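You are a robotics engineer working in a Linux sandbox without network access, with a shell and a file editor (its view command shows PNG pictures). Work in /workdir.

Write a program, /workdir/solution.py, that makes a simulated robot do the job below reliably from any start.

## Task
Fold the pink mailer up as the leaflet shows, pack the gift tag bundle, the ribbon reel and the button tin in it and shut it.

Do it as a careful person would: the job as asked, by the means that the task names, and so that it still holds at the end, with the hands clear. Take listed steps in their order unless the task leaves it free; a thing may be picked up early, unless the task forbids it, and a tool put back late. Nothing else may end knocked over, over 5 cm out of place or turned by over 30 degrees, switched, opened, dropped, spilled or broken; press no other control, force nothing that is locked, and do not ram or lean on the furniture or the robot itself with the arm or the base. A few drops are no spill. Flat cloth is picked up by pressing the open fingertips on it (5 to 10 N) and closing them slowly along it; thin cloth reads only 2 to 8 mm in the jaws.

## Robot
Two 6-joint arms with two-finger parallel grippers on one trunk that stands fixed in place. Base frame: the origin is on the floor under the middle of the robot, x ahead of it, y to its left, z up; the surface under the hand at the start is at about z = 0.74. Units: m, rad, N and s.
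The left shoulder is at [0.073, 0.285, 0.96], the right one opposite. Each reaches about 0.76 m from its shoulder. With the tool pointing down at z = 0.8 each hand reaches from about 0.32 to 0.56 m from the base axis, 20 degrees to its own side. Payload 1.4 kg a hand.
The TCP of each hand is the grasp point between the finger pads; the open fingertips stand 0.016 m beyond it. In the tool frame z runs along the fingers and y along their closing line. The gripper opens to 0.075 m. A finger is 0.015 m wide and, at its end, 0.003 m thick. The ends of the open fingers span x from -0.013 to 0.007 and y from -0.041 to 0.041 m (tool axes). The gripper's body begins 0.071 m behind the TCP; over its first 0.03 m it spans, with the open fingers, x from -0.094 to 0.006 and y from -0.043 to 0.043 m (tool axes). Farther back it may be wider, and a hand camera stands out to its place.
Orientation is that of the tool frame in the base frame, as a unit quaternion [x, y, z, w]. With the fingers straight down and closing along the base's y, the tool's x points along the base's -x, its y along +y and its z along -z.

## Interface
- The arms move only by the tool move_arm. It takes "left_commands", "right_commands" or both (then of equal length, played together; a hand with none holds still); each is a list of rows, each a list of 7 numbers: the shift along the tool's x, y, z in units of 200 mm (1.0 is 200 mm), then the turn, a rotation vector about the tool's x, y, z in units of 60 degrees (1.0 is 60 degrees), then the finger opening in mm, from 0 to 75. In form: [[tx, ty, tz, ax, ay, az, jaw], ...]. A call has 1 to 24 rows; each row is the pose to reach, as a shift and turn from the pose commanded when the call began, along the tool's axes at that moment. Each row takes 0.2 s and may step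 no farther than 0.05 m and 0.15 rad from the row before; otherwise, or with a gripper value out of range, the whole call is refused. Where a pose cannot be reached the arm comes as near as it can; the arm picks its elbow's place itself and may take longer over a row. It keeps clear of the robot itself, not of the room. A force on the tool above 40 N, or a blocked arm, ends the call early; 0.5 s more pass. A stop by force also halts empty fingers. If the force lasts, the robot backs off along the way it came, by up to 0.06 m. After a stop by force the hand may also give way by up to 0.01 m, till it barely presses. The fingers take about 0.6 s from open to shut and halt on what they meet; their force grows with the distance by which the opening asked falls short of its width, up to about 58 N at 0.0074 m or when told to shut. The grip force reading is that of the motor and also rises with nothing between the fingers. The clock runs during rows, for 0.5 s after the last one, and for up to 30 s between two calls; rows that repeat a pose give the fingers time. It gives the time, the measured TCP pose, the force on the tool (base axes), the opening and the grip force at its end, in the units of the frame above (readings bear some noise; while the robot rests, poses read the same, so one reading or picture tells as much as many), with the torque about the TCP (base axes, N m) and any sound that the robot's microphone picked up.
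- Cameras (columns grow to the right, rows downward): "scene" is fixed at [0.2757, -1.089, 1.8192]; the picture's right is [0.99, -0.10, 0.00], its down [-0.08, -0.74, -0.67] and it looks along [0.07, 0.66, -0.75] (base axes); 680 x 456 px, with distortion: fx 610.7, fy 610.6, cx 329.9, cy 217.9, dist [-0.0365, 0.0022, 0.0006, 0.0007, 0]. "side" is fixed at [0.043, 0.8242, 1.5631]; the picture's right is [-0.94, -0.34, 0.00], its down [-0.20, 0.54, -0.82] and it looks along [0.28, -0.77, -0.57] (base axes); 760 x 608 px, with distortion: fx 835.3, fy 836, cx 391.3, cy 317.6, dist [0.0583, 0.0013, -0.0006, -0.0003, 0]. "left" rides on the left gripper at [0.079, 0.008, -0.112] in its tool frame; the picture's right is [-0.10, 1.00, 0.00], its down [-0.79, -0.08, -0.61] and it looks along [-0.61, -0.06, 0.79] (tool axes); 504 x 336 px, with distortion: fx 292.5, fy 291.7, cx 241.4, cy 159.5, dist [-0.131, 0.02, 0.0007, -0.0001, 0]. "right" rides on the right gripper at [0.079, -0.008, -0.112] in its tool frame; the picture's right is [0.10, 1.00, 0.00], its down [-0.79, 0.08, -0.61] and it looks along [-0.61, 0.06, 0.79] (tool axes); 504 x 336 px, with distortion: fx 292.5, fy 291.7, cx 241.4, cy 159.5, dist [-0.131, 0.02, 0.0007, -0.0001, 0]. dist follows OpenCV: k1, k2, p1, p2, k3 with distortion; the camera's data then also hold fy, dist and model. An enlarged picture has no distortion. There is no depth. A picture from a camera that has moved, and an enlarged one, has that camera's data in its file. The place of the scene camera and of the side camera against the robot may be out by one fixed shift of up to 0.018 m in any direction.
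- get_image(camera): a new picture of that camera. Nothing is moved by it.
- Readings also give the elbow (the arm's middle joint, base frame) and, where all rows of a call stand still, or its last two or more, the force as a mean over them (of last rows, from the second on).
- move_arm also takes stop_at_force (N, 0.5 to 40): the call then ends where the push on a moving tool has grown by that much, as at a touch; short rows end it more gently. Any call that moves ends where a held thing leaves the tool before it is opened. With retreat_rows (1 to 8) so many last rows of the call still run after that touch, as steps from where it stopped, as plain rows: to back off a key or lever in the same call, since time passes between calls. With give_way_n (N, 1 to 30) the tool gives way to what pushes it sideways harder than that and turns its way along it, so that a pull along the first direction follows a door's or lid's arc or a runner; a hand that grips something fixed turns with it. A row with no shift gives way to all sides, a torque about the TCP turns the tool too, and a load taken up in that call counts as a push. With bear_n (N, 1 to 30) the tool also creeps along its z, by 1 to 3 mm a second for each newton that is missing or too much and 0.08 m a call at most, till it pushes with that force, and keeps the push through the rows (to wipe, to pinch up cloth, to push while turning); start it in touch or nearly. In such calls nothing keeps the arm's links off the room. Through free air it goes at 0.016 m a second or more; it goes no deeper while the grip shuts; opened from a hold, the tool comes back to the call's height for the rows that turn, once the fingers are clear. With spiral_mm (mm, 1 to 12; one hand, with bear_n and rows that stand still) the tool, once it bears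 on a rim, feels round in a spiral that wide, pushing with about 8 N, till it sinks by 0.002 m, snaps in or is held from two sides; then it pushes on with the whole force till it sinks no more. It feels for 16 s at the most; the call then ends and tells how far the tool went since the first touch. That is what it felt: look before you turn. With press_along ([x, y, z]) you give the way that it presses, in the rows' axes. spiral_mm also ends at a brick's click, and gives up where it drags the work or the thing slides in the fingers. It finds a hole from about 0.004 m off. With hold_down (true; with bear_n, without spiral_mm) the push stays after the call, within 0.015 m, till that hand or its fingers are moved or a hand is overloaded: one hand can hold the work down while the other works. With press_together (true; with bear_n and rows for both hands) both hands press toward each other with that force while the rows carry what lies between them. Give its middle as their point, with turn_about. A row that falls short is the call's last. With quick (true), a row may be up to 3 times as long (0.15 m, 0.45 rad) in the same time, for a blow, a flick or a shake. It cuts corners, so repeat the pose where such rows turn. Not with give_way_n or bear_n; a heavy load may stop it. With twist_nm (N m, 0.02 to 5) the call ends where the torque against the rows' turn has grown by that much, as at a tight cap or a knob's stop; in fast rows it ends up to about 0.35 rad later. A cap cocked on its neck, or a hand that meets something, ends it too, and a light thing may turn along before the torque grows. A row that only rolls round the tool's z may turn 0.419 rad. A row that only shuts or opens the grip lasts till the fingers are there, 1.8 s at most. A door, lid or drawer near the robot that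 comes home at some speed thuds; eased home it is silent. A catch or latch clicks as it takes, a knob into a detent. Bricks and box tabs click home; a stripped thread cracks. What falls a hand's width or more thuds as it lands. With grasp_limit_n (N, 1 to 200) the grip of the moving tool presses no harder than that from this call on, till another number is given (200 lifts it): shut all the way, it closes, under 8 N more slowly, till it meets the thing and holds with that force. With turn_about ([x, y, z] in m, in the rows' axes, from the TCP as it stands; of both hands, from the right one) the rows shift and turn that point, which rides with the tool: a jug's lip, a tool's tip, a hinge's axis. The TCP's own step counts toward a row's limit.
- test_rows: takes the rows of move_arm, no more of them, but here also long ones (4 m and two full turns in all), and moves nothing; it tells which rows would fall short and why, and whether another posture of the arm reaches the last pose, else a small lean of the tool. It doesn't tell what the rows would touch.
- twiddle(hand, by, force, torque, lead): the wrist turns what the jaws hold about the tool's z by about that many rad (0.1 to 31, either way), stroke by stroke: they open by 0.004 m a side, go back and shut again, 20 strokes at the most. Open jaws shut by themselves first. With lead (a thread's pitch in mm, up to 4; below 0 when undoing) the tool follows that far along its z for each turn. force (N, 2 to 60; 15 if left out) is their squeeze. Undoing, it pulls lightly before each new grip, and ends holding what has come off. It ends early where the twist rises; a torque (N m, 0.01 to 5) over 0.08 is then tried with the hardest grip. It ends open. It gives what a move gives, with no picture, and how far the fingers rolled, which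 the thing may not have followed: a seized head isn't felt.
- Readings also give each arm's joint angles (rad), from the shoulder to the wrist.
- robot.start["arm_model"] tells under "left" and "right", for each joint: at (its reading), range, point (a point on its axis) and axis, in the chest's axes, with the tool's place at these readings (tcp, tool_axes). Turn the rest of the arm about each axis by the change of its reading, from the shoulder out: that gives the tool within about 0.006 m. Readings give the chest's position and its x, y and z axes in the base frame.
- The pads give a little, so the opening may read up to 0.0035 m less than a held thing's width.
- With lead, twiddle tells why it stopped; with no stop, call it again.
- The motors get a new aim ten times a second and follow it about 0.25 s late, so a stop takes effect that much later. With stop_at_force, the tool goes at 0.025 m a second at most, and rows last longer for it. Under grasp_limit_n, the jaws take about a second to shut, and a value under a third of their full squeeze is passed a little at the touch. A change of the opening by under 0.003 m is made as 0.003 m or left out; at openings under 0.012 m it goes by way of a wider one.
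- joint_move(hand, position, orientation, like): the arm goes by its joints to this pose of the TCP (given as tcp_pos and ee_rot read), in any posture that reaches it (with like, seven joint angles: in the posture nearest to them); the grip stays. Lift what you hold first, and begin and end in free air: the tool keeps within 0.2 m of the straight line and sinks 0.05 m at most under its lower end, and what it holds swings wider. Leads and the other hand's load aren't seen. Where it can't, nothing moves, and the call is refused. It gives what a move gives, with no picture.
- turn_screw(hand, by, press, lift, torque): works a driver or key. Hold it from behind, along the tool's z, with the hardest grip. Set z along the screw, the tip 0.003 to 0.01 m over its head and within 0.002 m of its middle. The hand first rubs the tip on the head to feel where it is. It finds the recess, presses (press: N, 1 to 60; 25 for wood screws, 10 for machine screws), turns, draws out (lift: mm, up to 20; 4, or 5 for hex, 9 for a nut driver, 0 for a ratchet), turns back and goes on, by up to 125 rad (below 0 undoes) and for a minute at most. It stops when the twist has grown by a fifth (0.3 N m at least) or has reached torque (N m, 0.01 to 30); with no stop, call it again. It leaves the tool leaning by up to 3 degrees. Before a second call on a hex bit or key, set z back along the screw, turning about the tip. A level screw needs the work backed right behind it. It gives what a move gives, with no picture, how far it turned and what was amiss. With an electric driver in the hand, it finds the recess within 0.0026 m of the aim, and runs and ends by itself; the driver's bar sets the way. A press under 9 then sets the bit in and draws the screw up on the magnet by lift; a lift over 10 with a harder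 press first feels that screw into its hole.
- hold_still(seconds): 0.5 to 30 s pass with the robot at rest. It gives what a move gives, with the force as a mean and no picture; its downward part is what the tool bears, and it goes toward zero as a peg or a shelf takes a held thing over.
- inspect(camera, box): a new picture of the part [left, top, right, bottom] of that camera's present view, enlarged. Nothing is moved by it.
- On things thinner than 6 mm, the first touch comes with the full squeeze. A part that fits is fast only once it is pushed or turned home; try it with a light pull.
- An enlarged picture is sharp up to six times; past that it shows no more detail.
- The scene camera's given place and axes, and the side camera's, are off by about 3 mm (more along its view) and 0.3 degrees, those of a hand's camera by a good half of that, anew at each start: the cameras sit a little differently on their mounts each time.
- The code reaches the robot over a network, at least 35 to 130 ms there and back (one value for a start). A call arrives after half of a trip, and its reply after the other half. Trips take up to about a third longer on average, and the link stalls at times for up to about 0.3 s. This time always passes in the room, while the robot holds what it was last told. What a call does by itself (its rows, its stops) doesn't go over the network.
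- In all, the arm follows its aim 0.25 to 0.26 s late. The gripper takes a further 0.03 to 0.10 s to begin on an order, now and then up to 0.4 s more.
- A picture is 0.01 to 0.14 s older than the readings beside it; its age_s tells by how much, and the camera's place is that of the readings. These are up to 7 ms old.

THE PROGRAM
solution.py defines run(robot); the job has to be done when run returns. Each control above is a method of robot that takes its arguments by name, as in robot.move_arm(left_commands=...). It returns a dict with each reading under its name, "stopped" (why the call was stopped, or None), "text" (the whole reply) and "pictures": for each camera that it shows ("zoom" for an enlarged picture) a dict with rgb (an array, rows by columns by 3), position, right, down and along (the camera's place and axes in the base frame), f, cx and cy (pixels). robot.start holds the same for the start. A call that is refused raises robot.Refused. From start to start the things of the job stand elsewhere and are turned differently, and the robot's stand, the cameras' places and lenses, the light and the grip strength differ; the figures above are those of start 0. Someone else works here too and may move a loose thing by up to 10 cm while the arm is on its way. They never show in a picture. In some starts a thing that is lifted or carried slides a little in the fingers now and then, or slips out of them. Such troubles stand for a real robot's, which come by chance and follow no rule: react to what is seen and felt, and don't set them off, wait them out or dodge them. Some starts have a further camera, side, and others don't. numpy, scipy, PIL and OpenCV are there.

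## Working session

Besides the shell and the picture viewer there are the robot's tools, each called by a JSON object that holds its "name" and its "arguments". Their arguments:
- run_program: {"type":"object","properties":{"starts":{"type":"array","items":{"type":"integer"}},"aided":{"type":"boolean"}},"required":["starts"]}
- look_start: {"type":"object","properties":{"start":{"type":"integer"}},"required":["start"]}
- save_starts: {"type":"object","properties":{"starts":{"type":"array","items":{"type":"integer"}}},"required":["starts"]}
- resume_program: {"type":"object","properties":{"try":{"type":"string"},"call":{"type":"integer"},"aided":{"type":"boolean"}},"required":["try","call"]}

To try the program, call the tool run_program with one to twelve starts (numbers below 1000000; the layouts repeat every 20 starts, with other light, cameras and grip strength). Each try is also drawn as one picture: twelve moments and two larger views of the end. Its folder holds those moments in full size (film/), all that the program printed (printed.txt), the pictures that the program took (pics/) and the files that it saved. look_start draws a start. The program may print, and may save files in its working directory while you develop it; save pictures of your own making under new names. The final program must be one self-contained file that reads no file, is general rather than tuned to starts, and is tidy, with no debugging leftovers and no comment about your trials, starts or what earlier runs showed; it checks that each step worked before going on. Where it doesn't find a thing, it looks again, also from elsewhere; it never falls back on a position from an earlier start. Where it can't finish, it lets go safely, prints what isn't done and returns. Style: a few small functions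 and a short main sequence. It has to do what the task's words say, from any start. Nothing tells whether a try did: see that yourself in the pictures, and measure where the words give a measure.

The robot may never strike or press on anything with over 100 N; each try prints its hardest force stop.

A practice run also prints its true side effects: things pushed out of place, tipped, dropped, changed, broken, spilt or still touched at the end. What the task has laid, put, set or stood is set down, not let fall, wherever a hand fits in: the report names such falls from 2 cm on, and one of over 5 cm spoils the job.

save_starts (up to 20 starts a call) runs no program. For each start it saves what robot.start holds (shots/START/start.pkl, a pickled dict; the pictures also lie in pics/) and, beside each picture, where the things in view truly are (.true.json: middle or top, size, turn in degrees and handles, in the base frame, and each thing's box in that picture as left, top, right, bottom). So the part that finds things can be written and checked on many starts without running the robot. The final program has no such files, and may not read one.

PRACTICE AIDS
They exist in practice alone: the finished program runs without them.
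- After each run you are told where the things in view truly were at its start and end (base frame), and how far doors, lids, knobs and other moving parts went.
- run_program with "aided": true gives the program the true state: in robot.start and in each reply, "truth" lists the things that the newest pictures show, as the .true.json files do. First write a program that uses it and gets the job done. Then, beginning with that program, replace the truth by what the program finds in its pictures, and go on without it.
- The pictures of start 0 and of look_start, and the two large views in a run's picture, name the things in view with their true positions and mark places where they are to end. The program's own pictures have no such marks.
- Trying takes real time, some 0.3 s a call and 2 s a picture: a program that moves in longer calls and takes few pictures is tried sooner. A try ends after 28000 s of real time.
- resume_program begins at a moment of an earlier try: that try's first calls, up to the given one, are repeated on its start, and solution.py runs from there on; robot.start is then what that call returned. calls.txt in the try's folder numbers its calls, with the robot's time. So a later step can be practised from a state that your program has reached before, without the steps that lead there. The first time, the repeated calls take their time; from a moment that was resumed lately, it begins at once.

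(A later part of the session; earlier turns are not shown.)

```bash
cd /workdir/runs; for d in 075_* 078_* 079_*; do echo "$d $(grep -h 'look raise_base/look' $d/log.txt | cut -c1-140 | sed 's/look raise_base.look//' | tr '\n' '|')"; done
```

```text
075_start61  109  (411.7 -4.6 -5.6) err(0.5 0.1 0.4) base=38/38 front=14/15 back=38/?|
075_start62 
075_start63 
075_start64  123  (371.6 -16.3 -4.6) err(-0.3 0.1 -0.3) base=38/38 front=15/15 back=37/?|
075_start67 
075_start68  119  (408.7 -6.7 1.7) err(-0.1 0.5 -0.8) base=38/39 front=14/14 back=38/?|
075_start70  260  (319.6 9.2 15.9) err(0.2 -0.7 -0.4) base=38/38 front=14/? back=36/?|
075_start71  169  (354.0 1.2 -0.8) err(0.1 0.7 -0.5) base=38/38 front=16/16 back=37/?|
075_start72  122  (408.1 -1.1 -1.7) err(0.2 -0.3 -0.0) base=38/38 front=15/15 back=38/?|
075_start74  155  (419.7 -7.3 -0.2) err(0.6 0.5 0.5) base=36/37 front=16/16 back=36/?|
075_start78 
075_start79  163  (393.5 -9.6 12.8) moved(16.6 -21.4 13.8) err(-0.8 -0.1 0.1) base=0/0 front=10/11 back=3/?| 208  (400.8 -5.6 14.7) moved(28.6 -6.5 10.0) err(-0.1 0.5 -0.0) base=29/29 front=12/13 back=28/?|
078_start80  140  (374.9 -4.6 -1.9) err(-0.3 -0.1 -0.2) base=36/36 front=19/19 back=36/?|
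078_start82  151  (333.7 -0.0 44.1) err(0.2 -0.7 0.6) base=37/38 front=15/16 back=36/?|
078_start83  108  (382.9 7.9 -1.5) err(-0.5 0.3 0.5) base=38/38 front=16/16 back=38/?|
078_start85  160  (359.0 15.0 40.6) err(-0.5 -0.6 0.2) base=39/39 front=13/13 back=38/?|
078_start87 
078_start89  225  (437.4 1.2 -4.4) err(0.1 -0.6 -0.5) base=37/37 front=17/17 back=37/?|
078_start93  128  (384.0 1.0 -6.8) moved(3.4 -3.6 2.1) err(0.1 0.3 -0.2) base=37/37 front=13/13 back=36/?|
078_start94  182  (414.8 -0.4 -3.2) err(-1.1 0.4 -0.1) base=38/38 front=14/14 back=39/?|
078_start98  186  (302.4 -6.4 39.3) err(-0.7 -0.5 -0.3) base=-0/0 front=13/? back=1/0|
078_start99  151  (382.6 8.7 -2.1) err(-0.0 0.1 0.2) base=38/39 front=15/15 back=38/?|
079_start100  118  (377.0 8.6 -4.2) err(-0.3 0.8 0.1) base=38/38 front=15/15 back=37/?|
079_start102  183  (345.3 -2.9 46.5) err(-1.1 -0.5 -0.1) base=39/39 front=14/14 back=39/?|
079_start103  108  (382.8 -1.2 -1.4) err(0.6 -0.1 -0.4) base=38/38 front=15/15 back=37/?|
079_start105  168  (352.9 1.5 42.8) err(-0.2 0.4 -0.1) base=39/39 front=16/13 back=39/?|
079_start107  122  (430.7 -1.6 -4.2) err(0.6 -0.1 -0.5) base=38/38 front=16/16 back=38/?|
079_start109  193  (442.4 0.7 -2.7) err(-0.5 0.7 -0.1) base=36/36 front=17/17 back=36/?|
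079_start112  116  (416.9 -4.6 0.6) err(-0.2 -0.0 0.9) base=38/38 front=13/14 back=39/?|
079_start113  121  (376.2 5.3 -5.7) err(-0.4 -0.6 -0.0) base=38/38 front=15/14 back=38/?|
079_start114  114  (418.0 -9.9 -0.2) moved(2.7 -3.3 1.6) err(-0.2 -0.6 0.3) base=38/38 front=14/14 back=38/?|
079_start117  113  (406.7 3.6 -6.9) err(-0.9 -0.1 -0.4) base=38/38 front=13/13 back=37/?|
079_start118  217  (329.7 -1.0 55.6) err(-1.5 -0.7 0.7) base=7/7 front=23/? back=8/7| 231  (330.2 -0.9 56.0) err(-0.9 -1.0 0.0) base=9/9 front=23/? back=9/8|
079_start119  146  (385.5 -0.5 -2.4) err(0.4 -0.3 -0.9) base=37/38 front=14/15 back=37/?|
```

```bash
cd /workdir/runs; for d in 079_*; do echo "== $d"; grep -h 'covered' $d/log.txt | tail -1| cut -c1-140; grep -h "put_in" $d/log.txt | grep -v settle | awk '{print $1,$2,$3,$4,$5,$6,$7,$8,$9}' | grep -E "^[0-9]+ ~put_in" | awk '{k=$2; last[k]=$0; if(k!=p && p!=""){print "   " last[p]}; p=k}' | tail -8; done | head -90
```

```text
== 079_start100
== 079_start102
 581 covered 6168 tag(6 -2 11) reel(-4 51 11) tin(-5 -44 11)
   488 ~put_in:1516 L (-31 214 81) e(-1 -1 1)
   511 ~put_in:1510 R (-11 41 80) e(-1 1 -0)
   513 ~put_in:1511 R (-4 69 29) e(0 1 2)
   516 ~put_in:1513 R (-5 60 11) e(-3 5 4)
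   567 ~put_in:1510 R (-9 -38 81) e(1 2 1)
   569 ~put_in:1511 R (-4 -69 27) e(0 -1 -0)
   572 ~put_in:1513 R (-2 -54 8) e(0 1 2)
   573 ~put_in:1514 R (-3 -53 10) e(-1 2 3)
== 079_start103
== 079_start105
 464 covered 6328 tag(-5 -0 11) reel(-5 51 11) tin(-4 -44 11)
   421 ~put_in:1511 R (-4 67 28) e(-0 -1 1)
   424 ~put_in:1513 R (-4 58 9) e(-2 5 3)
   425 ~put_in:1514 R (-3 58 9) e(-1 4 3)
   427 ~put_in:1516 R (-28 -212 80) e(2 3 -0)
   450 ~put_in:1510 R (-10 -40 80) e(-0 -0 0)
   452 ~put_in:1511 R (-4 -68 26) e(0 -0 -1)
   455 ~put_in:1513 R (-0 -52 9) e(2 2 2)
   456 ~put_in:1514 R (0 -51 9) e(2 3 2)
== 079_start107
 442 covered 6748 tag(-5 -0 11) reel(-5 54 11) tin(-5 -44 11)
   401 ~put_in:1511 R (-5 68 28) e(-1 -0 1)
   404 ~put_in:1513 R (-2 61 11) e(-0 8 5)
   405 ~put_in:1514 R (-1 56 9) e(1 2 2)
   407 ~put_in:1516 R (-31 -217 79) e(-1 -2 -1)
   428 ~put_in:1510 R (-10 -41 79) e(0 -1 -1)
   430 ~put_in:1511 R (-4 -70 27) e(-0 -2 -0)
   433 ~put_in:1513 R (-2 -54 9) e(0 2 2)
   434 ~put_in:1514 R (-2 -53 7) e(0 3 1)
== 079_start109
 513 covered 6952 tag(6 -1 11) reel(-4 50 11) tin(-0 -43 11)
   471 ~put_in:1511 R (-5 68 28) e(-1 0 1)
   474 ~put_in:1513 R (-3 55 11) e(-1 0 5)
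   475 ~put_in:1514 R (-4 55 11) e(-2 0 4)
   477 ~put_in:1516 R (-30 -210 81) e(0 5 1)
   499 ~put_in:1510 R (-10 -39 81) e(-0 1 1)
   501 ~put_in:1511 R (-4 -68 27) e(0 0 -0)
   504 ~put_in:1513 R (-3 -49 9) e(-1 5 3)
   505 ~put_in:1514 R (-4 -52 8) e(-2 1 1)
== 079_start112
 446 covered 6488 tag(-3 5 11) reel(-5 49 11) tin(-2 -37 11)
   403 ~put_in:1511 R (-4 69 28) e(-0 1 1)
   406 ~put_in:1513 R (-3 58 10) e(-1 3 4)
   407 ~put_in:1514 R (-3 53 9) e(-1 -2 2)
   409 ~put_in:1516 R (-30 -215 80) e(-0 0 -0)
   431 ~put_in:1510 R (-10 -38 80) e(0 2 0)
   434 ~put_in:1511 R (-3 -66 28) e(1 2 1)
   437 ~put_in:1513 R (-3 -49 9) e(-1 2 3)
   438 ~put_in:1514 R (-4 -52 5) e(-2 -1 -1)
== 079_start113
== 079_start114
 398 covered 6592 tag(1 -0 11) reel(-5 50 11) tin(-3 -45 11)
   356 ~put_in:1511 R (-4 66 27) e(0 -2 0)
   359 ~put_in:1513 R (-4 59 10) e(-2 7 4)
   360 ~put_in:1514 R (-3 56 8) e(-1 4 1)
   362 ~put_in:1516 R (-31 -217 77) e(-1 -2 -3)
   384 ~put_in:1510 R (-10 -38 80) e(0 2 0)
   386 ~put_in:1511 R (-3 -69 27) e(1 -1 0)
   389 ~put_in:1513 R (-1 -53 9) e(1 2 2)
   390 ~put_in:1514 R (-1 -54 7) e(1 1 1)
== 079_start117
 445 covered 6864 tag(-11 0 11) reel(-5 50 11) tin(-2 -42 11)
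   370 ~put_in:1511 R (-5 66 26) e(-1 -2 -1)
   373 ~put_in:1513 R (-4 58 10) e(-2 5 4)
   374 ~put_in:1514 R (-3 53 7) e(-1 0 0)
   376 ~put_in:1516 R (-31 -217 80) e(-1 -2 -0)
   431 ~put_in:1510 R (-9 -37 80) e(1 3 0)
   433 ~put_in:1511 R (-4 -68 27) e(-0 -0 -0)
   436 ~put_in:1513 R (-1 -51 11) e(1 3 4)
   437 ~put_in:1514 R (-2 -50 12) e(0 4 6)
== 079_start118
== 079_start119
 447 covered 6648 tag(-7 -1 11) reel(-4 48 11) tin(-4 -43 11)
   406 ~put_in:1511 R (-4 70 27) e(0 2 -0)
   409 ~put_in:1513 R (-3 59 7) e(-1 3 1)
   410 ~put_in:1514 R (-2 58 7) e(-0 2 0)
   412 ~put_in:1516 R (-30 -214 80) e(-0 1 0)
   432 ~put_in:1510 R (-9 -42 80) e(1 -2 0)
   435 ~put_in:1511 R (-4 -70 26) e(0 -2 -1)
   438 ~put_in:1513 R (-3 -54 9) e(-1 3 2)
   439 ~put_in:1514 R (-4 -55 7) e(-2 1 0)
```

```bash
cd /workdir/dev; cat vis.py cal.py items.py
```

```text
TABLE = 0.74
HIDDEN = -0.125


def within(outline, p):
    """Which of the points p lie inside a polygon."""
    a = np.array(outline) / 1000
    b = np.roll(a, -1, 0)
    y = p[:, 1:2]
    x = a[:, 0] + (y - a[:, 1]) * (b[:, 0] - a[:, 0]) / (b[:, 1] - a[:, 1] + 1e-12)
    return (((a[:, 1] > y) != (b[:, 1] > y)) & (p[:, :1] < x)).sum(1) % 2 == 1


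def rim(outline, step=0.004):
    """Points along a polygon and their outward normals."""
    corners = np.array(outline) / 1000
    P, N = [], []
    for a, b in zip(corners, np.roll(corners, -1, 0)):
        n = int(np.linalg.norm(b - a) / step)
        P += [a + (b - a) * (i + 0.5) / n for i in range(n)]
        N += [unit([(b - a)[1], (a - b)[0]])] * n if n else []
    P, N = np.array(P), np.array(N)
    N[within(outline, P + 1e-4 * N)] *= -1
    return np.c_[P, 0 * P[:, 0]], np.c_[N, 0 * N[:, 0]]


def make_rims():
    """Per panel: rim points, their normals, and which of them lie on a crease."""
    rims = {}
    for name, panel in PANELS.items():
        P, N = rim(panel[3])
        crease = np.any([within(other[3], P + 0.0005 * N) for other in PANELS.values()], 0)
        rims[name] = P, N, crease
    return rims


RIMS = make_rims()


def hangs_on(name, hinge):
    return name is not None and (name == hinge or hangs_on(PANELS[name][0], hinge))


def first_hit(eye, P, F):
    """How far along the rays from eye to P (1 at P) the nearest panel lies."""
    best = np.full(len(P), np.inf)
    for name, T in F.items():
        e, p = app(inv(T), eye), app(inv(T), P)
        t = (e[2] - CARD / 2) / (e[2] - p[:, 2] + 1e-12)
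        hit = (t > 0) & within(PANELS[name][3], e + t[:, None] * (p - e))
        best[hit] = np.minimum(best[hit], t[hit])
    return best


def edges_seen(eye, B, angles):
    """The card's edges that show from eye: panel, place, normal, and whether more card lies behind them."""
    F = {name: B @ T for name, T in frames(angles).items()}
    parts = []
    for name, T in F.items():
        P, N, crease = RIMS[name]
        e = app(inv(T), eye)
        P = P + Z * CARD * (e[2] > 0)
        square = np.abs(e[2] - P[:, 2]) > 0.12 * np.linalg.norm(e - P, axis=1)
        parts.append((np.full(len(P), name, object), app(T, P), N @ T[:3, :3].T, np.cross(Z, N) @ T[:3, :3].T, crease, square))
    names, P, N, along, crease, square = (np.concatenate(x) for x in zip(*parts))
    far = np.linalg.norm(P - eye, axis=1)
    across = np.cross(along, P - eye)
    shown = (first_hit(eye, P - 0.002 * N, F) - 1) * far > -0.004
    N = across * (np.sign((across * N).sum(1)) / np.linalg.norm(across, axis=1))[:, None]
    beyond = first_hit(eye, P + 0.004 * N, F)
    backed = np.isfinite(beyond)
    keep = square & shown & ~(backed & (crease | ((beyond - 1) * far < 0.008)))
    return names[keep], P[keep], N[keep], backed[keep]


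def redness(rgb):
    f = cv2.GaussianBlur(rgb.astype(np.float32), (0, 0), 0.7)
    return f[..., 0] - f[..., 1]


def pink(rgb):
    """Where a picture shows the mailer's colour."""
    r, g, b = np.moveaxis(cv2.GaussianBlur(rgb.astype(np.float32), (0, 0), 1.0), -1, 0)
    return (r - g > 0.12 * r + 4) & (r - g < 0.5 * r) & (b - g > -0.3 * (r - g)) & (b < r)


def carried(cam, T):
    """The camera after the rigid motion T."""
    return {**cam, 'position': app(T, cam['position']), **{k: T[:3, :3] @ cam[k] for k in ('right', 'down', 'along')}}


def ahead(cam, P):
    V = P - cam['position']
    return V @ cam['along'] > 0.6 * np.linalg.norm(V, axis=-1)


def sample(image, u):
    u = u.astype(np.float32)
    return cv2.remap(image, u[..., 0], u[..., 1], cv2.INTER_LINEAR, borderValue=np.nan)


def match_edges(cam, B, angles, reach):
    """Looks across each expected edge for the real one. Per edge point: its panel, its place,
    the direction across it, the shift found (m), whether one was found, and the size of a pixel there."""
    names, P, N, backed = edges_seen(cam['position'], B, angles)
    H, W = cam['red'].shape
    keep = ahead(cam, P) & (np.abs(project(cam, P) - [W / 2, H / 2]) < [W / 2 - 3, H / 2 - 3]).all(1)
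    keep &= sample(cam['hint'], project(cam, P - 0.003 * N)[None])[0] != HIDDEN
    if keep.sum() < 5:
        return None
    names, P, N, backed = names[keep], P[keep], N[keep], backed[keep]
    pixel = np.maximum((P - cam['position']) @ cam['along'] / cam['f'], 0.0004)
    s = np.arange(-reach - 0.004, reach + 0.004, 0.0003)
    profile = sample(cam['red'], project(cam, P[:, None] + N[:, None] * s[:, None]))
    k = int(np.clip(np.median(pixel) * 1.5 / 0.0003, 2, 8))
    inner, outer, s = profile[:, :-2 * k], profile[:, 2 * k:], s[k:-k]
    step = np.nan_to_num(np.where(backed[:, None], np.abs(inner - outer), inner - outer) / (np.maximum(inner, outer).clip(0) + 12))
    best = np.argmax(step * (1 - 0.5 * (s / (reach + 0.001)) ** 2).clip(0) * (np.nan_to_num(inner) > 0.3 * cam['level']), 1)
    near = (np.abs(np.arange(len(s)) - best[:, None]) <= k) * np.nan_to_num(np.abs(inner - outer)) ** 3
    found = step[np.arange(len(P)), best] > np.where(backed, 0.12, 0.25)
    return names, P, N, near @ s / (near.sum(1) + 1e-9), found, pixel


def fit_mailer(cams, B, angles, loose, slack=(0.01, 0.1), reaches=(0.012, 0.008, 0.005, 0.003, 0.002)):
    """Fits the mailer's place and its loose hinges {name: doubt in degrees} to the pictures. Each camera may be off by
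    its 'doubt'. Gives the place, the angles, the cameras' corrections and information, and the share of each panel's edge found."""
    hinges = list(loose)
    m = 3 + len(hinges)
    sigma = np.r_[slack[0], slack[0], slack[1], np.radians([loose[h] for h in hinges]),
                  np.concatenate([np.repeat(c['doubt'], 3) for c in cams])]
    x = np.zeros(len(sigma))

    def state():
        return (nudge(np.r_[x[:2], 0, 0, 0, x[2]], B[:3, 3]) @ B,
                {**angles, **{h: angles.get(h, 0) + np.degrees(d) for h, d in zip(hinges, x[3:])}},
                [nudge(x[m + 6 * i:m + 6 * i + 6], c['position']) for i, c in enumerate(cams)])
    for reach in reaches:
        place, now, shifts = state()
        F, rows = frames(now), []
        for i, (cam, shift) in enumerate(zip(cams, shifts)):
            seen = match_edges(carried(cam, shift), place, now, reach)
            if seen is None:
                continue
            names, P, N, d, found, pixel = seen
            J = np.zeros((len(P), len(x)))
            J[:, :2], J[:, 2] = N[:, :2], np.cross(P - place[:3, 3], N)[:, 2]
            for j, h in enumerate(hinges):
                T, (_, at, out, _) = place @ F[h], PANELS[h]
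                moved = np.isin(names, [n for n in PANELS if hangs_on(n, h)])
                J[:, 3 + j] = moved * (np.cross(P - app(T, np.r_[at, 1.5] / 1000), N) @ T[:3, :3] @ np.cross([*out, 0], Z))
            J[:, m + 6 * i:m + 6 * i + 6] = -np.c_[N, np.cross(P - app(shift, cam['position']), N)]
            rows.append((names, J, d + J @ x, found, pixel))
        if not rows:
            return B, angles, shifts, np.diag(sigma ** -2), {}
        names, J, d, found, pixel = (np.concatenate(r) for r in zip(*rows))
        scale = np.maximum(reach / 4, 0.0003 + 0.5 * pixel)
        for _ in range(6):
            w = found / (1 + ((d - J @ x) / scale) ** 2) ** 2 / (2 * scale) ** 2
            info = J.T @ (J * w[:, None]) + np.diag(sigma ** -2)
            x = np.linalg.solve(info, J.T @ (w * d))
    good = found & (np.abs(d - J @ x) < 2 * scale)
    return (*state(), info, {n: (good[names == n].sum(), (names == n).sum()) for n in set(names)})


def table_map(cam, image, xs, ys, z):
    """The picture laid out on a level plane: rows run along x, columns along y; NaN where it isn't seen."""
    P = np.stack([*np.meshgrid(xs, ys, indexing='ij'), np.full((len(xs), len(ys)), z)], -1)
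    return sample(image.astype(np.float32), np.where(ahead(cam, P)[..., None], project(cam, P), -9))


def find_mailer(cams, angles, near=None):
    """The mailer's rough place, by its colour and outline."""
    cell, n = 0.004, 80
    centre, span, turns = ((0.42, 0, TABLE), (0.3, 0.4), np.arange(-180, 180, 4)) if near is None else (
        near[:3, 3], (0.13, 0.13), heading(near) + np.arange(-40, 41, 2))
    xs, ys = (c + np.arange(-s - n * cell, s + n * cell, cell) for c, s in zip(centre, span))
    maps = [np.nan_to_num(table_map(cam, cam['hint'], xs, ys, TABLE)) for cam in cams]
    corners = [app(T, np.c_[PANELS[name][3], [1.5] * len(PANELS[name][3])] / 1000) for name, T in frames(angles).items()]
    best = (-np.inf,)
    for turn in turns:
        score = 0
        for cam, hints in zip(cams, maps):
            eye, shape = cam['position'] - centre, np.zeros((2 * n + 1, 2 * n + 1), np.float32)
            for P in corners:
                P = P @ rot(Z, turn).T
                shadow = eye + (P - eye) * eye[2] / (eye[2] - P[:, 2:]).clip(0.02)
                cv2.fillPoly(shape, [np.int32((shadow[:, 1::-1] / cell + n) * 16)], 1, shift=4)
            score = score + cv2.matchTemplate(hints, 1.6 * shape - 0.6 * cv2.dilate(shape, np.ones((9, 9))), cv2.TM_CCORR)
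        _, value, _, (j, i) = cv2.minMaxLoc(score)
        best = max(best, (value, xs[i + n], ys[j + n], turn))
    return pose([best[1], best[2], TABLE], rot(Z, best[3]))


def prepared(cam, shift, doubt):
    """A picture with its camera at its corrected place, and what the searches need of it."""
    cam = carried({**cam, **{k: np.array(cam[k], float) for k in ('position', 'right', 'down', 'along')}}, shift)
    red, mask = redness(cam['rgb']), pink(cam['rgb'])
    hint = np.where(mask, 1, np.where(cv2.blur(cam['rgb'], (3, 3)).max(2) < 55, HIDDEN, -0.6)).astype(np.float32)
    return {**cam, 'red': red, 'hint': hint, 'level': np.median(red[mask]) if mask.any() else 40, 'doubt': doubt}


def tally(share, hinge='base'):
    """How many edge points were found on the panels that hang on a hinge, and how many were looked for."""
    return np.sum([(0, 1)] + [counts for name, counts in share.items() if hangs_on(name, hinge)], 0)


def easy(arm, p, yaw=0, lean=0):
    """The fingertip at p, leaning away from the shoulder by lean degrees, or more where the reach asks for it."""
    out = np.r_[(p - arm.points[0])[:2], 0]
    lean = np.clip((np.linalg.norm(out) + 0.5 * (p[2] - TABLE) - 0.44) / 0.0042, lean, 55)
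    return pose(p, rot(np.cross(out, Z), lean) @ rot(Z, yaw) @ DOWN)


class Eyes:
    """The cameras, and what their pictures of the flat blank tell about the arms' true joint angles."""

    FAR = (0.025, 0.016, 0.01, 0.006, 0.004, 0.002, 0.002)

    def __init__(self, rig):
        self.rig = rig
        self.fixed = {k: prepared(c, np.eye(4), None) for k, c in rig.robot.start['pictures'].items() if k not in SIDES}
        self.shift = {k: np.eye(4) for k in self.fixed}
        self.doubt = (0.012, 0.006)
        self.views, self.places = [], []

    def hand(self, arm, doubt=(0.002, 0.008)):
        cam = self.rig.robot.get_image(camera=arm.side)['pictures'][arm.side]
        return prepared(cam, arm.true(arm.q) @ arm.mount @ inv(arm.read), doubt)

    def zooms(self, B, angles):
        """Enlarged pictures of the mailer from the fixed cameras."""
        P = np.concatenate([app(B @ T, RIMS[name][0]) for name, T in frames(angles).items()])
        cams = {}
        for name, cam in self.fixed.items():
            u = project(carried(cam, self.shift[name]), P)
            box = np.array([u.min(0) - 20, u.max(0) + 20]).clip(0, cam['red'].shape[::-1])
            if np.ptp(box, axis=0).min() > 50:
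                cam = self.rig.robot.inspect(camera=name, box=[int(x) for x in box.ravel()])['pictures']['zoom']
                cams[name] = prepared(cam, self.shift[name], self.doubt)
        return cams

    def around(self):
        whole = [prepared(self.rig.robot.get_image(camera=k)['pictures'][k], T, self.doubt) for k, T in self.shift.items()]
        return whole + [self.hand(a) for a in self.rig.arms]

    def close(self, B, angles):
        return [*self.zooms(B, angles).values()] + [self.hand(a) for a in self.rig.arms]

    def measure(self, B, angles, before, loose):
        """The mailer's place and folds. The search starts from what is expected, then from folds partway
        back to those before, then from wherever the mailer has got to."""
        def attempt(B, s):
            guess = {h: a + s * (before[h] - a) * (h in unsure) for h, a in angles.items()}
            if all(gap(B, P)[0] > 0.003 or max(abs(guess[h] - g[h]) for h in g) > 5 for P, g in tried):
                tried.append((B, guess))
                place, now, _, _, share = fit_mailer(cams, B, guess, loose, reaches=self.FAR[1:])
                counts = np.array([tally(share, h) for h in ('base', *unsure)])
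                surprise = sum(abs(now[h] - angles[h]) / loose[h] for h in unsure)
                fits.append((np.dot(counts[0], [1.4, -0.4]) - 10 * surprise, min((counts[:, 0] + 5) / (counts[:, 1] + 5)), place, now))
        cams, tried, fits, unsure = self.close(B, angles), [], [], [h for h in loose if loose[h] > 5]
        for moved in (False, True):
            for s in (0, 0.25, 0.5, 0.75, 1, -0.25):
                attempt(B, s)
            _, share, place, now = max(fits, key=lambda f: f[0])
            if share > 0.45 or moved:
                return place, now
            B = find_mailer(self.around(), now, B)
            cams, tried, fits = self.close(B, now), [], []
            attempt(place, 0)

    def against_blank(self, cam, B, keep_turn=False):
        """The correction of a camera that makes its picture show the flat blank at B, and how sure it is; or None."""
        found = find_mailer([cam], {}, B)
        for guess in (B, pose(found[:3, 3], B[:3, :3]) if keep_turn else found):
            _, _, (shift,), info, share = fit_mailer([cam], guess, {}, {}, (1e-6, 1e-6), self.FAR)
            good, every = tally(share)
            if good > 50 and good > 0.55 * every:
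                turn = np.kron(np.eye(2), guess[:3, :3])
                return B @ inv(guess) @ shift, turn.T @ np.linalg.inv(info)[3:, 3:] @ turn
        return None

    def sight(self, arm):
        """Notes where the hand's camera truly is against the flat blank."""
        cam, B = self.hand(arm, (0.015, 0.06)), self.places[-1]
        seen = self.against_blank(cam, B)
        if seen:
            shift, doubt = inv(B) @ seen[0], seen[1] + np.diag(np.repeat([0.0007, 0.003], 3) ** 2)
            self.views.append((arm, arm.q, len(self.places) - 1, shift @ arm.true(arm.q) @ arm.mount,
                               app(shift, cam['position']), np.linalg.inv(np.linalg.cholesky(doubt))))

    def calibrate(self):
        """Finds the joints' offsets, the cameras' seats and the blank's places that best explain all sights; gives each sight's misfit."""
        arms, start = self.rig.arms, list(self.places)
        sigma = np.r_[np.tile(np.r_[0.01, 0.012, 0.012, 0.05, 0.04, 0.03, 0.012, 0.012, 0.008, [0.0016] * 3, [0.003] * 3], 2),
                      np.tile([0.03, 0.03, 0.1], len(start))]

        def misfit(x):
            x = x * sigma
            for arm, part in zip(arms, x[:30].reshape(2, 15)):
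                arm.offset, arm.seat, arm.mount = part[:6], part[6:9], nudge(part[9:], np.array([0.079, 0, -0.112]))
            self.places = [nudge(np.r_[d[:2], 0, 0, 0, d[2]], B[:3, 3]) @ B for d, B in zip(x[30:].reshape(-1, 3), start)]
            out = [x / sigma]
            for arm, q, k, T, pivot, weight in self.views:
                D = inv(self.places[k]) @ arm.true(q) @ arm.mount @ inv(T)
                out.append(weight @ np.r_[app(D, pivot) - pivot, logm(D)])
            return np.concatenate(out)
        rest = misfit(least_squares(misfit, np.zeros(len(sigma)), loss='soft_l1', f_scale=2).x)
        for arm in arms:
            arm.goal = arm.tip()
        return np.sqrt((rest[len(sigma):].reshape(-1, 6) ** 2).mean(1))

    def survey(self, B, views):
        """Looks at the flat blank from several sides with both hands, sets all cameras right by it and gives its place."""
        self.places.append(B)
        for p, yaw, lean, inward in views:
            centre = np.r_[max(B[0, 3], 0.36), B[1:3, 3]]
            poses = {a: easy(a, centre + np.multiply(p, [1, a.sign, 1]) / 1000, yaw * a.sign, lean) for a in self.rig.arms}
            self.rig.move({a: about(T[:3, 3], rot(X, -inward * a.sign)) @ T for a, T in poses.items()}, free=True)
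            old = len(self.views)
            for a in self.rig.arms:
                self.sight(a)
            if self.calibrate()[old:].max(initial=0) > 5:
                self.places.append(self.places[-1])
                self.views[old:] = [(*v[:2], len(self.places) - 1, *v[3:]) for v in self.views[old:]]
                if self.calibrate()[old:].max() > 5:
                    del self.views[old:], self.places[-1]
                    self.calibrate()
            B = self.places[-1]
        return B

    def align(self, B):
        """Sets the fixed cameras right by the flat blank at B."""
        self.doubt = (0.012, 0.006)
        for name, cam in self.zooms(B, {}).items():
            seen = self.against_blank(cam, B, keep_turn=True)
            if seen:
                self.shift[name] = seen[0] @ self.shift[name]
        self.doubt = (0.001, 0.001)


def disc(r):
    return [r * np.array([np.cos(a), np.sin(a)]) for a in np.arange(32) * np.pi / 16]


# Per thing: its width in the jaws, the colour of its sides, and the shapes (mm) and colours on its top.
TALL = 0.016
GREY = (140, 142, 145)
TAGS = 'gift tag bundle'
THINGS = {
    TAGS: (37, (60, 75, 55), [(mirrored([(-33, 11), (-24, 18.5), (33, 18.5)]), (135, 172, 135)),
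                              (mirrored([(-8, 18.5), (21, 18.5)]), (205, 168, 115))]),
    'ribbon reel': (50, (85, 45, 50), [(disc(25), (228, 222, 210)), (disc(21), (228, 207, 207))]),
    'button tin': (48, (40, 70, 110), [(disc(24), (75, 118, 175)), (disc(17), (205, 200, 185))])}


def contrasts(rgb):
    r, g, b = np.moveaxis(np.log(rgb.astype(np.float32) + 25), -1, 0)
    return np.dstack([(r + g + b) / 3, 2 * (r - g), r + g - 2 * b])


def likeness(name, turn, slant, cell):
    """How a thing looks, laid out on the plane of its top, from a camera that sees its foot shifted by slant; and where to compare."""
    _, side, shapes = THINGS[name]
    n = int(0.045 / cell)
    image, mask = np.full((6 * n + 3, 6 * n + 3, 3), GREY, np.uint8), np.zeros((6 * n + 3, 6 * n + 3), np.float32)
    for outline, colour, shift in [(shapes[0][0], side, s * slant) for s in np.linspace(0, 1, 6)] + [(*s, 0) for s in shapes]:
        p = np.int32(((np.array(outline) / 1000 @ rot(Z, turn)[:2, :2].T + shift) * 3 / cell + 3 * n + 1)[:, ::-1] * 16)
        cv2.fillPoly(image, [p], colour, shift=4)
        cv2.fillPoly(mask, [p], 1, shift=4)
        cv2.polylines(mask, [p], True, 1, int(0.05 / cell), shift=4)
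    image, mask = (cv2.resize(i, None, fx=1 / 3, fy=1 / 3, interpolation=cv2.INTER_AREA) for i in (image, mask))
    return contrasts(cv2.GaussianBlur(image, (0, 0), 0.6)), mask / mask.sum()


def agreement(view, look, weight):
    """The weighted correlation of a look with each part of a view."""
    def sums(image, kernel):
        return cv2.matchTemplate(np.ascontiguousarray(image), kernel, cv2.TM_CCORR)
    look = look - np.tensordot(weight, look, 2)
    spread = sums((view ** 2).sum(2), weight) - sum(sums(view[..., k], weight) ** 2 for k in range(3))
    return sums(view, look * weight[..., None]) / np.sqrt((spread + 0.002) * ((look ** 2).sum(2) * weight).sum())


def match_thing(cam, name, centre, span, cell, turns):
    xs, ys = (c + np.arange(-s - 0.045, s + 0.045, cell) for c, s in zip(centre, span))
    view = table_map(cam, cam['rgb'], xs, ys, centre[2] + TALL)
    view = np.where(np.isnan(view[..., :1]), np.array(GREY) * 0.7, view)
    view = contrasts(cv2.morphologyEx(view, cv2.MORPH_CLOSE, np.ones((3, 3))) if cell < 0.002 else view)
    ray = centre - cam['position']
    best = (-1,)
    for turn in turns if name == TAGS else [0]:
        look, weight = likeness(name, turn, TALL * ray[:2] / ray[2], cell)
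        _, value, _, (j, i) = cv2.minMaxLoc(agreement(view, look, weight))
        best = max(best, (value, xs[i + len(look) // 2], ys[j + len(look) // 2], turn))
    return best


def find_thing(cams, name, centre, span, least=0.56):
    """A thing's place as the best of the pictures shows it, or None."""
    found = []
    for cam in cams:
        _, x, y, turn = match_thing(cam, name, np.array(centre), span, 0.003, range(0, 360, 15))
        found.append(match_thing(cam, name, np.array([x, y, centre[2]]), (0.008, 0.008), 0.001, range(turn - 12, turn + 13, 3)))
    value, x, y, turn = max(found)
    return pose([x, y, centre[2]], rot(Z, turn)) if value > least else None


def covered(cam, B):
    """How many square mm of the tray's floor are covered by things, which are all less red than the card."""
    P = np.stack(np.meshgrid(np.arange(-44, 47, 2), np.arange(-78, 79, 2), 18), -1)[:, :, 0] / 1000
    r, g, _ = sample(cam['rgb'].astype(np.float32), project(cam, app(B, P))).T
    tint = 1 - g / (r + 1)
    return 4 * (tint < 0.65 * np.nanpercentile(tint, 75)).sum()


def find_leaflet(cams):
    """The x of the leaflet's foot: the nearest long, straight rise from the table's grey to white."""
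    xs, ys = np.arange(0.45, 0.95, 0.002), np.arange(-0.45, 0.35, 0.005)
    found = []
    for cam in cams:
        white = table_map(cam, cam['rgb'].min(2), xs, ys, TABLE)
        rise = white[8:] / (white[:-8] + 1)
        long = np.flatnonzero(((rise > 1.15) & (white[:-8] > 70)).mean(1) > 0.25)
        found += [xs[long[0] + 7]] if len(long) else []
    if not found:
        raise Failed('the leaflet is not in sight')
    return np.median([x for x in found if x < min(found) + 0.02])
```

```bash
cd /workdir/runs; grep -H "look close/look\|look.*lid=" 079_*/log.txt 08*/log.txt | grep -v "fold_wing\|pinch" | cut -c1-200; cat ../dev/lk.py; cat ../dev/off.py
```

```text
079_start102/log.txt: 686 look lower_lid/look (411.4 -3.2 2.6) moved(-18.9 -2.9 2.6) err(-0.9 0.5 -0.1) lid=52/52 flap=133/144 tR=90/79 iR=90/100
079_start102/log.txt: 700 look close/look (395.0 -11.7 -1.8) moved(-16.8 -7.7 -4.4) err(-0.3 0.9 0.5) lid=44/45 flap=86/85 tR=90/79 iR=90/100
079_start102/log.txt: 717 look lower_lid/look (414.8 -11.5 3.1) moved(19.8 0.9 4.9) err(-0.4 1.3 0.4) lid=50/68 flap=119/90 tR=90/79 iR=90/100
079_start102/log.txt: 731 look close/look (412.8 -22.1 8.2) moved(-2.6 -10.5 5.1) err(0.8 1.6 0.5) lid=47/48 flap=77/76 tR=90/79 iR=90/100
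079_start102/log.txt: 748 look lower_lid/look (441.1 -14.8 18.0) moved(29.0 3.1 9.8) err(-0.8 1.4 0.3) lid=55/55 flap=113/84 tR=90/79 iR=90/100
079_start102/log.txt: 770 look close/look (471.5 -1.5 28.8) moved(33.0 3.3 10.8) err(0.4 0.4 0.1) lid=42/? flap=86/85 tR=90/79 iR=90/100
079_start102/log.txt: 787 look lower_lid/look (484.3 8.5 32.7) moved(16.1 2.6 3.9) err(0.3 0.6 -0.0) lid=56/70 flap=133/88 tR=90/79 iR=90/100
079_start102/log.txt: 801 look close/look (489.3 -2.7 33.1) moved(-1.9 -12.2 0.4) err(0.1 0.4 0.4) lid=47/? flap=77/76 tR=90/78 iR=90/101
079_start105/log.txt: 569 look lower_lid/look (419.8 -7.4 1.8) moved(-16.8 -4.8 1.4) err(0.1 0.6 -0.1) lid=53/53 flap=132/144 tL=90/81 iL=90/98
079_start105/log.txt: 583 look close/look (397.3 -21.7 -0.6) moved(-22.9 -13.6 -2.4) err(0.7 0.2 0.5) lid=42/42 flap=86/85 tL=90/81 iL=90/98
079_start105/log.txt: 600 look lower_lid/look (431.1 -17.8 8.8) moved(33.8 4.2 9.4) err(-0.3 1.2 -0.0) lid=42/42 flap=136/85 tL=90/81
079_start105/log.txt: 614 look close/look (448.9 -6.0 19.1) moved(19.3 8.9 10.3) err(-0.2 -1.0 0.2) lid=33/34 flap=86/85 tL=90/81 iL=90/98
079_start105/log.txt: 631 look lower_lid/look (464.5 1.1 21.5) moved(17.2 1.6 2.4) err(0.3 1.1 0.7) lid=59/68 flap=145/93 tL=90/81 iL=90/98
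079_start105/log.txt: 645 look close/look (467.5 -14.2 23.7) moved(-2.9 -15.3 2.2) err(-0.2 -0.1 -0.2) lid=48/48 flap=77/77 tL=90/81 iL=90/98
079_start105/log.txt: 662 look lower_lid/look (492.2 2.6 32.4) moved(29.3 5.4 8.8) err(-0.6 -0.0 0.6) lid=52/52 flap=134/88 tL=90/81
079_start105/log.txt: 676 look close/look (507.9 19.2 39.8) moved(22.1 5.6 7.4) err(-1.1 0.0 -0.0) lid=39/? flap=86/85 tL=90/81 iL=90/98
079_start107/log.txt: 539 look lower_lid/look (420.5 -4.7 1.6) moved(-18.4 -2.8 1.6) err(-0.5 0.6 -0.7) lid=52/52 flap=134/144
079_start107/log.txt: 561 look close/look (394.3 -19.5 2.8) moved(-26.6 -14.0 1.2) err(0.2 -0.1 -0.5) lid=40/? flap=86/85
079_start107/log.txt: 578 look lower_lid/look (421.8 -16.3 11.0) moved(27.6 1.9 8.2) err(-0.1 1.0 -0.3) lid=52/52 flap=135/87
079_start107/log.txt: 600 look close/look (450.8 -9.2 21.5) moved(29.8 1.4 10.5) err(0.4 -1.3 0.1) lid=37/37 flap=86/85
079_start107/log.txt: 617 look lower_lid/look (478.8 10.1 30.6) moved(33.1 7.7 9.1) err(0.8 -0.4 0.2) lid=40/40 flap=134/85
079_start107/log.txt: 628 look close/look (479.9 9.9 30.7) err(0.2 -1.5 -0.6) lid=31/31 flap=83/82
079_start107/log.txt: 645 look lower_lid/look (491.6 21.3 32.0) moved(15.9 3.8 1.3) err(0.2 -1.1 -0.3) lid=55/67 flap=126/94
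079_start107/log.txt: 659 look close/look (498.5 5.7 34.0) moved(-2.4 -16.9 2.0) err(-0.3 -1.5 -0.4) lid=48/48 flap=76/75
079_start109/log.txt: 610 look lower_lid/look (429.1 -5.3 3.1) moved(-25.8 -3.8 3.1) err(-1.4 2.0 0.7) lid=48/49 flap=134/144
079_start109/log.txt: 633 look close/look (376.6 -31.1 6.8) moved(-53.7 -23.0 3.7) err(-0.8 -1.4 0.4) lid=22/? flap=79/79
079_start109/log.txt: 650 look lower_lid/look (386.6 -27.9 7.6) moved(10.2 2.0 0.9) err(-1.5 2.1 0.3) lid=59/60 flap=137/116
079_start109/log.txt: 672 look close/look (400.5 -23.5 9.6) moved(14.4 2.5 1.9) err(0.0 -0.6 0.2) lid=69/68 flap=102/103
079_start109/log.txt: 681 look close/look (400.3 -23.3 9.5) err(-0.2 -0.4 0.1) lid=49/49 flap=82/81
079_start109/log.txt: 698 look lower_lid/look (422.9 -14.2 17.4) moved(23.8 5.3 7.9) err(-0.0 5.2 0.0) lid=45/67 flap=134/81
079_start109/log.txt: 720 look close/look (463.0 -0.2 26.9) moved(42.5 1.4 9.5) err(-0.8 -0.2 0.5) lid=46/45 flap=81/81
079_start112/log.txt: 591 look lower_lid/look (423.3 -8.3 1.8) moved(-18.4 -8.4 1.5) err(-0.7 0.3 0.2) lid=52/51 flap=132/146 tL=90/82 iL=90/97 tR=90/80 iR=90/99
079_start112/log.txt: 613 look close/look (399.1 -21.5 1.3) moved(-24.6 -12.5 -0.6) err(0.2 -0.1 0.6) lid=43/43 flap=88/87 tL=90/82 iL=90/97 tR=90/80 iR=90/99
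079_start112/log.txt: 630 look lower_lid/look (430.4 -16.4 11.3) moved(31.4 4.5 10.0) err(-0.5 0.3 0.6) lid=43/42 flap=139/87 tL=90/82 iL=90/97 tR=90/80 iR=90/99
079_start112/log.txt: 652 look close/look (446.5 -7.6 22.6) moved(17.5 5.4 11.3) err(-0.4 0.2 0.9) lid=34/34 flap=90/87 tL=90/82 iL=90/97 tR=90/80 iR=90/99
079_start112/log.txt: 669 look lower_lid/look (460.2 -0.2 24.9) moved(15.5 1.6 2.4) err(0.4 0.4 0.3) lid=53/66 flap=134/94 tL=90/82 iL=90/97 tR=90/80 iR=90/99
079_start112/log.txt: 683 look close/look (465.6 -12.3 27.4) moved(-0.2 -13.2 2.4) err(-0.6 -0.2 0.7) lid=48/48 flap=77/76 tL=90/82 iL=90/97 tR=90/80 iR=90/99
079_start112/log.txt: 700 look lower_lid/look (489.3 4.7 35.6) moved(28.9 4.2 8.2) err(0.6 0.4 0.9) lid=50/51 flap=124/89 tL=90/82 iL=90/97 tR=90/80 iR=90/99
079_start112/log.txt: 722 look close/look (515.8 28.8 45.4) moved(35.6 4.2 9.8) err(0.4 -0.5 0.8) lid=43/43 flap=88/87 tL=90/82 iL=90/97 tR=90/80 iR=90/99
079_start114/log.txt: 519 look lower_lid/look (410.4 -6.9 3.5) moved(-28.6 -4.3 3.3) err(-0.7 -0.3 0.1) lid=48/48 flap=135/146 tL=90/80 iL=90/99
079_start114/log.txt: 542 look close/look (360.6 -37.7 7.4) moved(-51.7 -27.6 3.8) err(0.2 0.3 -0.1) lid=20/20 flap=80/80 tL=90/80 iL=90/99
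079_start114/log.txt: 551 look lower_lid/look (371.4 -35.4 8.8) moved(11.0 0.8 1.4) err(0.1 0.5 0.3) lid=60/61 flap=118/117 tL=90/80
079_start114/log.txt: 573 look close/look (385.4 -29.8 9.3) moved(14.7 3.4 0.5) err(-0.9 0.1 -0.2) lid=69/68 flap=95/103 tL=90/80 iL=90/99
079_start114/log.txt: 582 look close/look (386.1 -28.7 9.2) err(-0.2 0.1 -0.2) lid=48/49 flap=84/83 tL=90/80 iL=90/99
079_start114/log.txt: 599 look lower_lid/look (407.0 -21.1 13.8) moved(21.8 4.2 4.6) err(0.1 1.5 0.4) lid=51/68 flap=133/85 tL=90/80
079_start114/log.txt: 613 look close/look (412.0 -31.2 18.4) moved(2.5 -11.0 4.5) err(-0.2 0.5 -0.1) lid=50/50 flap=69/69 tL=90/80 iL=90/99
079_start117/log.txt: 542 look lower_lid/look (425.7 -1.6 1.2) moved(-13.9 -1.5 1.1) err(-0.7 -0.0 -0.4) lid=51/51 flap=138/147 tL=90/83
079_start117/log.txt: 556 look close/look (418.6 -2.4 -0.4) moved(-7.1 -0.7 -1.6) err(-0.8 -0.8 0.1) lid=84/91 flap=86/89 tL=90/83
079_start117/log.txt: 565 look close/look (419.7 -2.0 -0.5) err(-0.8 -0.4 -0.0) lid=87/91 flap=85/88 tL=90/83
079_start117/log.txt: 574 look close/look (420.4 -1.8 -0.5) err(-1.1 -0.3 -0.1) lid=87/91 flap=85/88 tL=90/83
079_start119/log.txt: 544 look lower_lid/look (423.4 -4.6 1.0) moved(-17.1 -2.9 1.2) err(0.4 0.7 -0.4) lid=50/51 flap=136/146 tL=90/83
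079_start119/log.txt: 566 look close/look (400.6 -17.9 -2.4) moved(-23.0 -12.9 -3.4) err(0.5 -1.4 -0.8) lid=41/41 flap=88/? tL=90/83
079_start119/log.txt: 583 look lower_lid/look (417.8 -16.8 2.6) moved(17.1 1.8 4.9) err(-0.3 1.5 0.1) lid=47/65 flap=123/95 tL=90/83
079_start119/log.txt: 597 look close/look (420.3 -29.4 4.9) moved(2.0 -12.7 2.3) err(1.0 -1.2 -0.6) lid=48/48 flap=77/76 tL=90/83
079_start119/log.txt: 614 look lower_lid/look (445.3 -20.1 12.3) moved(25.7 7.2 7.4) err(-1.6 1.4 -0.2) lid=57/56 flap=137/85 tL=90/83
079_start119/log.txt: 636 look close/look (476.4 -9.1 21.8) moved(32.7 4.1 9.5) err(-0.6 -2.2 -0.7) lid=42/42 flap=87/87 tL=90/83
079_start119/log.txt: 653 look lower_lid/look (502.5 10.2 32.2) moved(31.5 8.2 10.4) err(0.1 0.9 -0.3) lid=48/47 flap=137/87 tL=90/83
079_start119/log.txt: 667 look close/look (525.3 22.9 43.4) moved(26.1 -1.4 11.2) err(-1.4 -2.3 -0.1) lid=88/38 flap=70/87 tL=90/83
080_start105/log.txt: 587 look lower_lid/look (429.1 -5.0 1.0) moved(-7.2 -3.8 0.6) err(-0.5 1.0 0.1) lid=59/58 flap=143/146
081_start105/log.txt: 563 look lower_lid/look (428.7 -3.3 1.1) moved(-7.9 -1.9 0.8) err(-0.0 0.7 0.2) lid=58/58 flap=143/143 tL=90/81 iL=90/98
082_start105/log.txt: 566 look start_lid/look (434.1 -5.4 3.9) moved(-2.6 -3.9 3.5) err(0.5 0.5 0.1) lid=32/31 flap=83/84 tL=90/81 iL=90/98
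082_start105/log.txt: 607 look close/look (440.4 -4.5 4.2) moved(6.4 0.5 0.2) err(-0.2 0.5 0.3) lid=69/69 flap=102/103 tL=90/81 iL=90/98
082_start105/log.txt: 616 look close/look (441.4 -5.2 4.2) err(-0.3 -0.2 0.3) lid=88/91 flap=83/88 tL=90/81 iL=90/98
083_start105/log.txt: 566 look start_lid/look (432.8 -6.6 3.2) moved(-4.1 -6.1 2.8) err(0.1 0.3 0.4) lid=33/32 flap=86/86 tL=90/81 iL=90/98
083_start105/log.txt: 604 look close/look (428.2 -6.2 -1.2) moved(-4.5 0.6 -4.4) err(0.6 0.7 -0.0) lid=47/47 flap=87/86 tL=90/81 iL=90/98
# python3 lk.py out.png run/lookNNNN ... : montage of the pictures of looks
import pickle,sys,cv2,numpy as np,glob
rows=[]
for f in sys.argv[2:]:
    d=pickle.load(open(glob.glob('/workdir/runs/'+f+'*.pkl')[0],'rb'))
    ims=[cv2.imdecode(c['jpg'],1)[...,::-1] for c in d['cams']]
    ims=[cv2.resize(i,(int(i.shape[1]*330/i.shape[0]),330)) for i in ims]
    r=np.hstack(ims).copy();cv2.putText(r,f,(3,14),0,.5,(0,255,255),1);rows.append(r)
W=max(r.shape[1] for r in rows)
cv2.imwrite(sys.argv[1],np.vstack([np.pad(r,((0,0),(0,W-r.shape[1]),(0,0))) for r in rows]))
import pickle,sys,glob,time
for f in('core','box','vis','items','cal','job','main','geo'): exec(compile(open('/workdir/dev/%s.py'%f).read(),f+'.py','exec'))
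np.set_printoptions(suppress=True, linewidth=170, precision=2)
def bp(B): return '(%.1f %.1f %.1f)'%(B[0,3]*1e3,B[1,3]*1e3,heading(B))
class FakeRobot:
    start=pickle.load(open('/workdir/shots/1/start.pkl','rb'));Refused=KeyError
    def hold_still(seconds): pass
rig=Rig(FakeRobot);L,R=rig.arms
def load(f):
    class U(pickle.Unpickler):
        def persistent_load(s,k): return FakeRobot if k=='robot' else globals()[k]
    return U(open(glob.glob('/workdir/runs/'+f+'*.pkl')[0],'rb')).load()[0]
def slab(a,q,jaw):
    S,lab=spheres(a,q,jaw);h=(np.hypot(np.maximum(S[:,0]-.15,0),np.maximum(np.abs(S[:,2]-.895)-.025,0))-S[:,3])*1000
    return round(h.min()),lab[h.argmin()],(S[h.argmin()]*1000).round()
```

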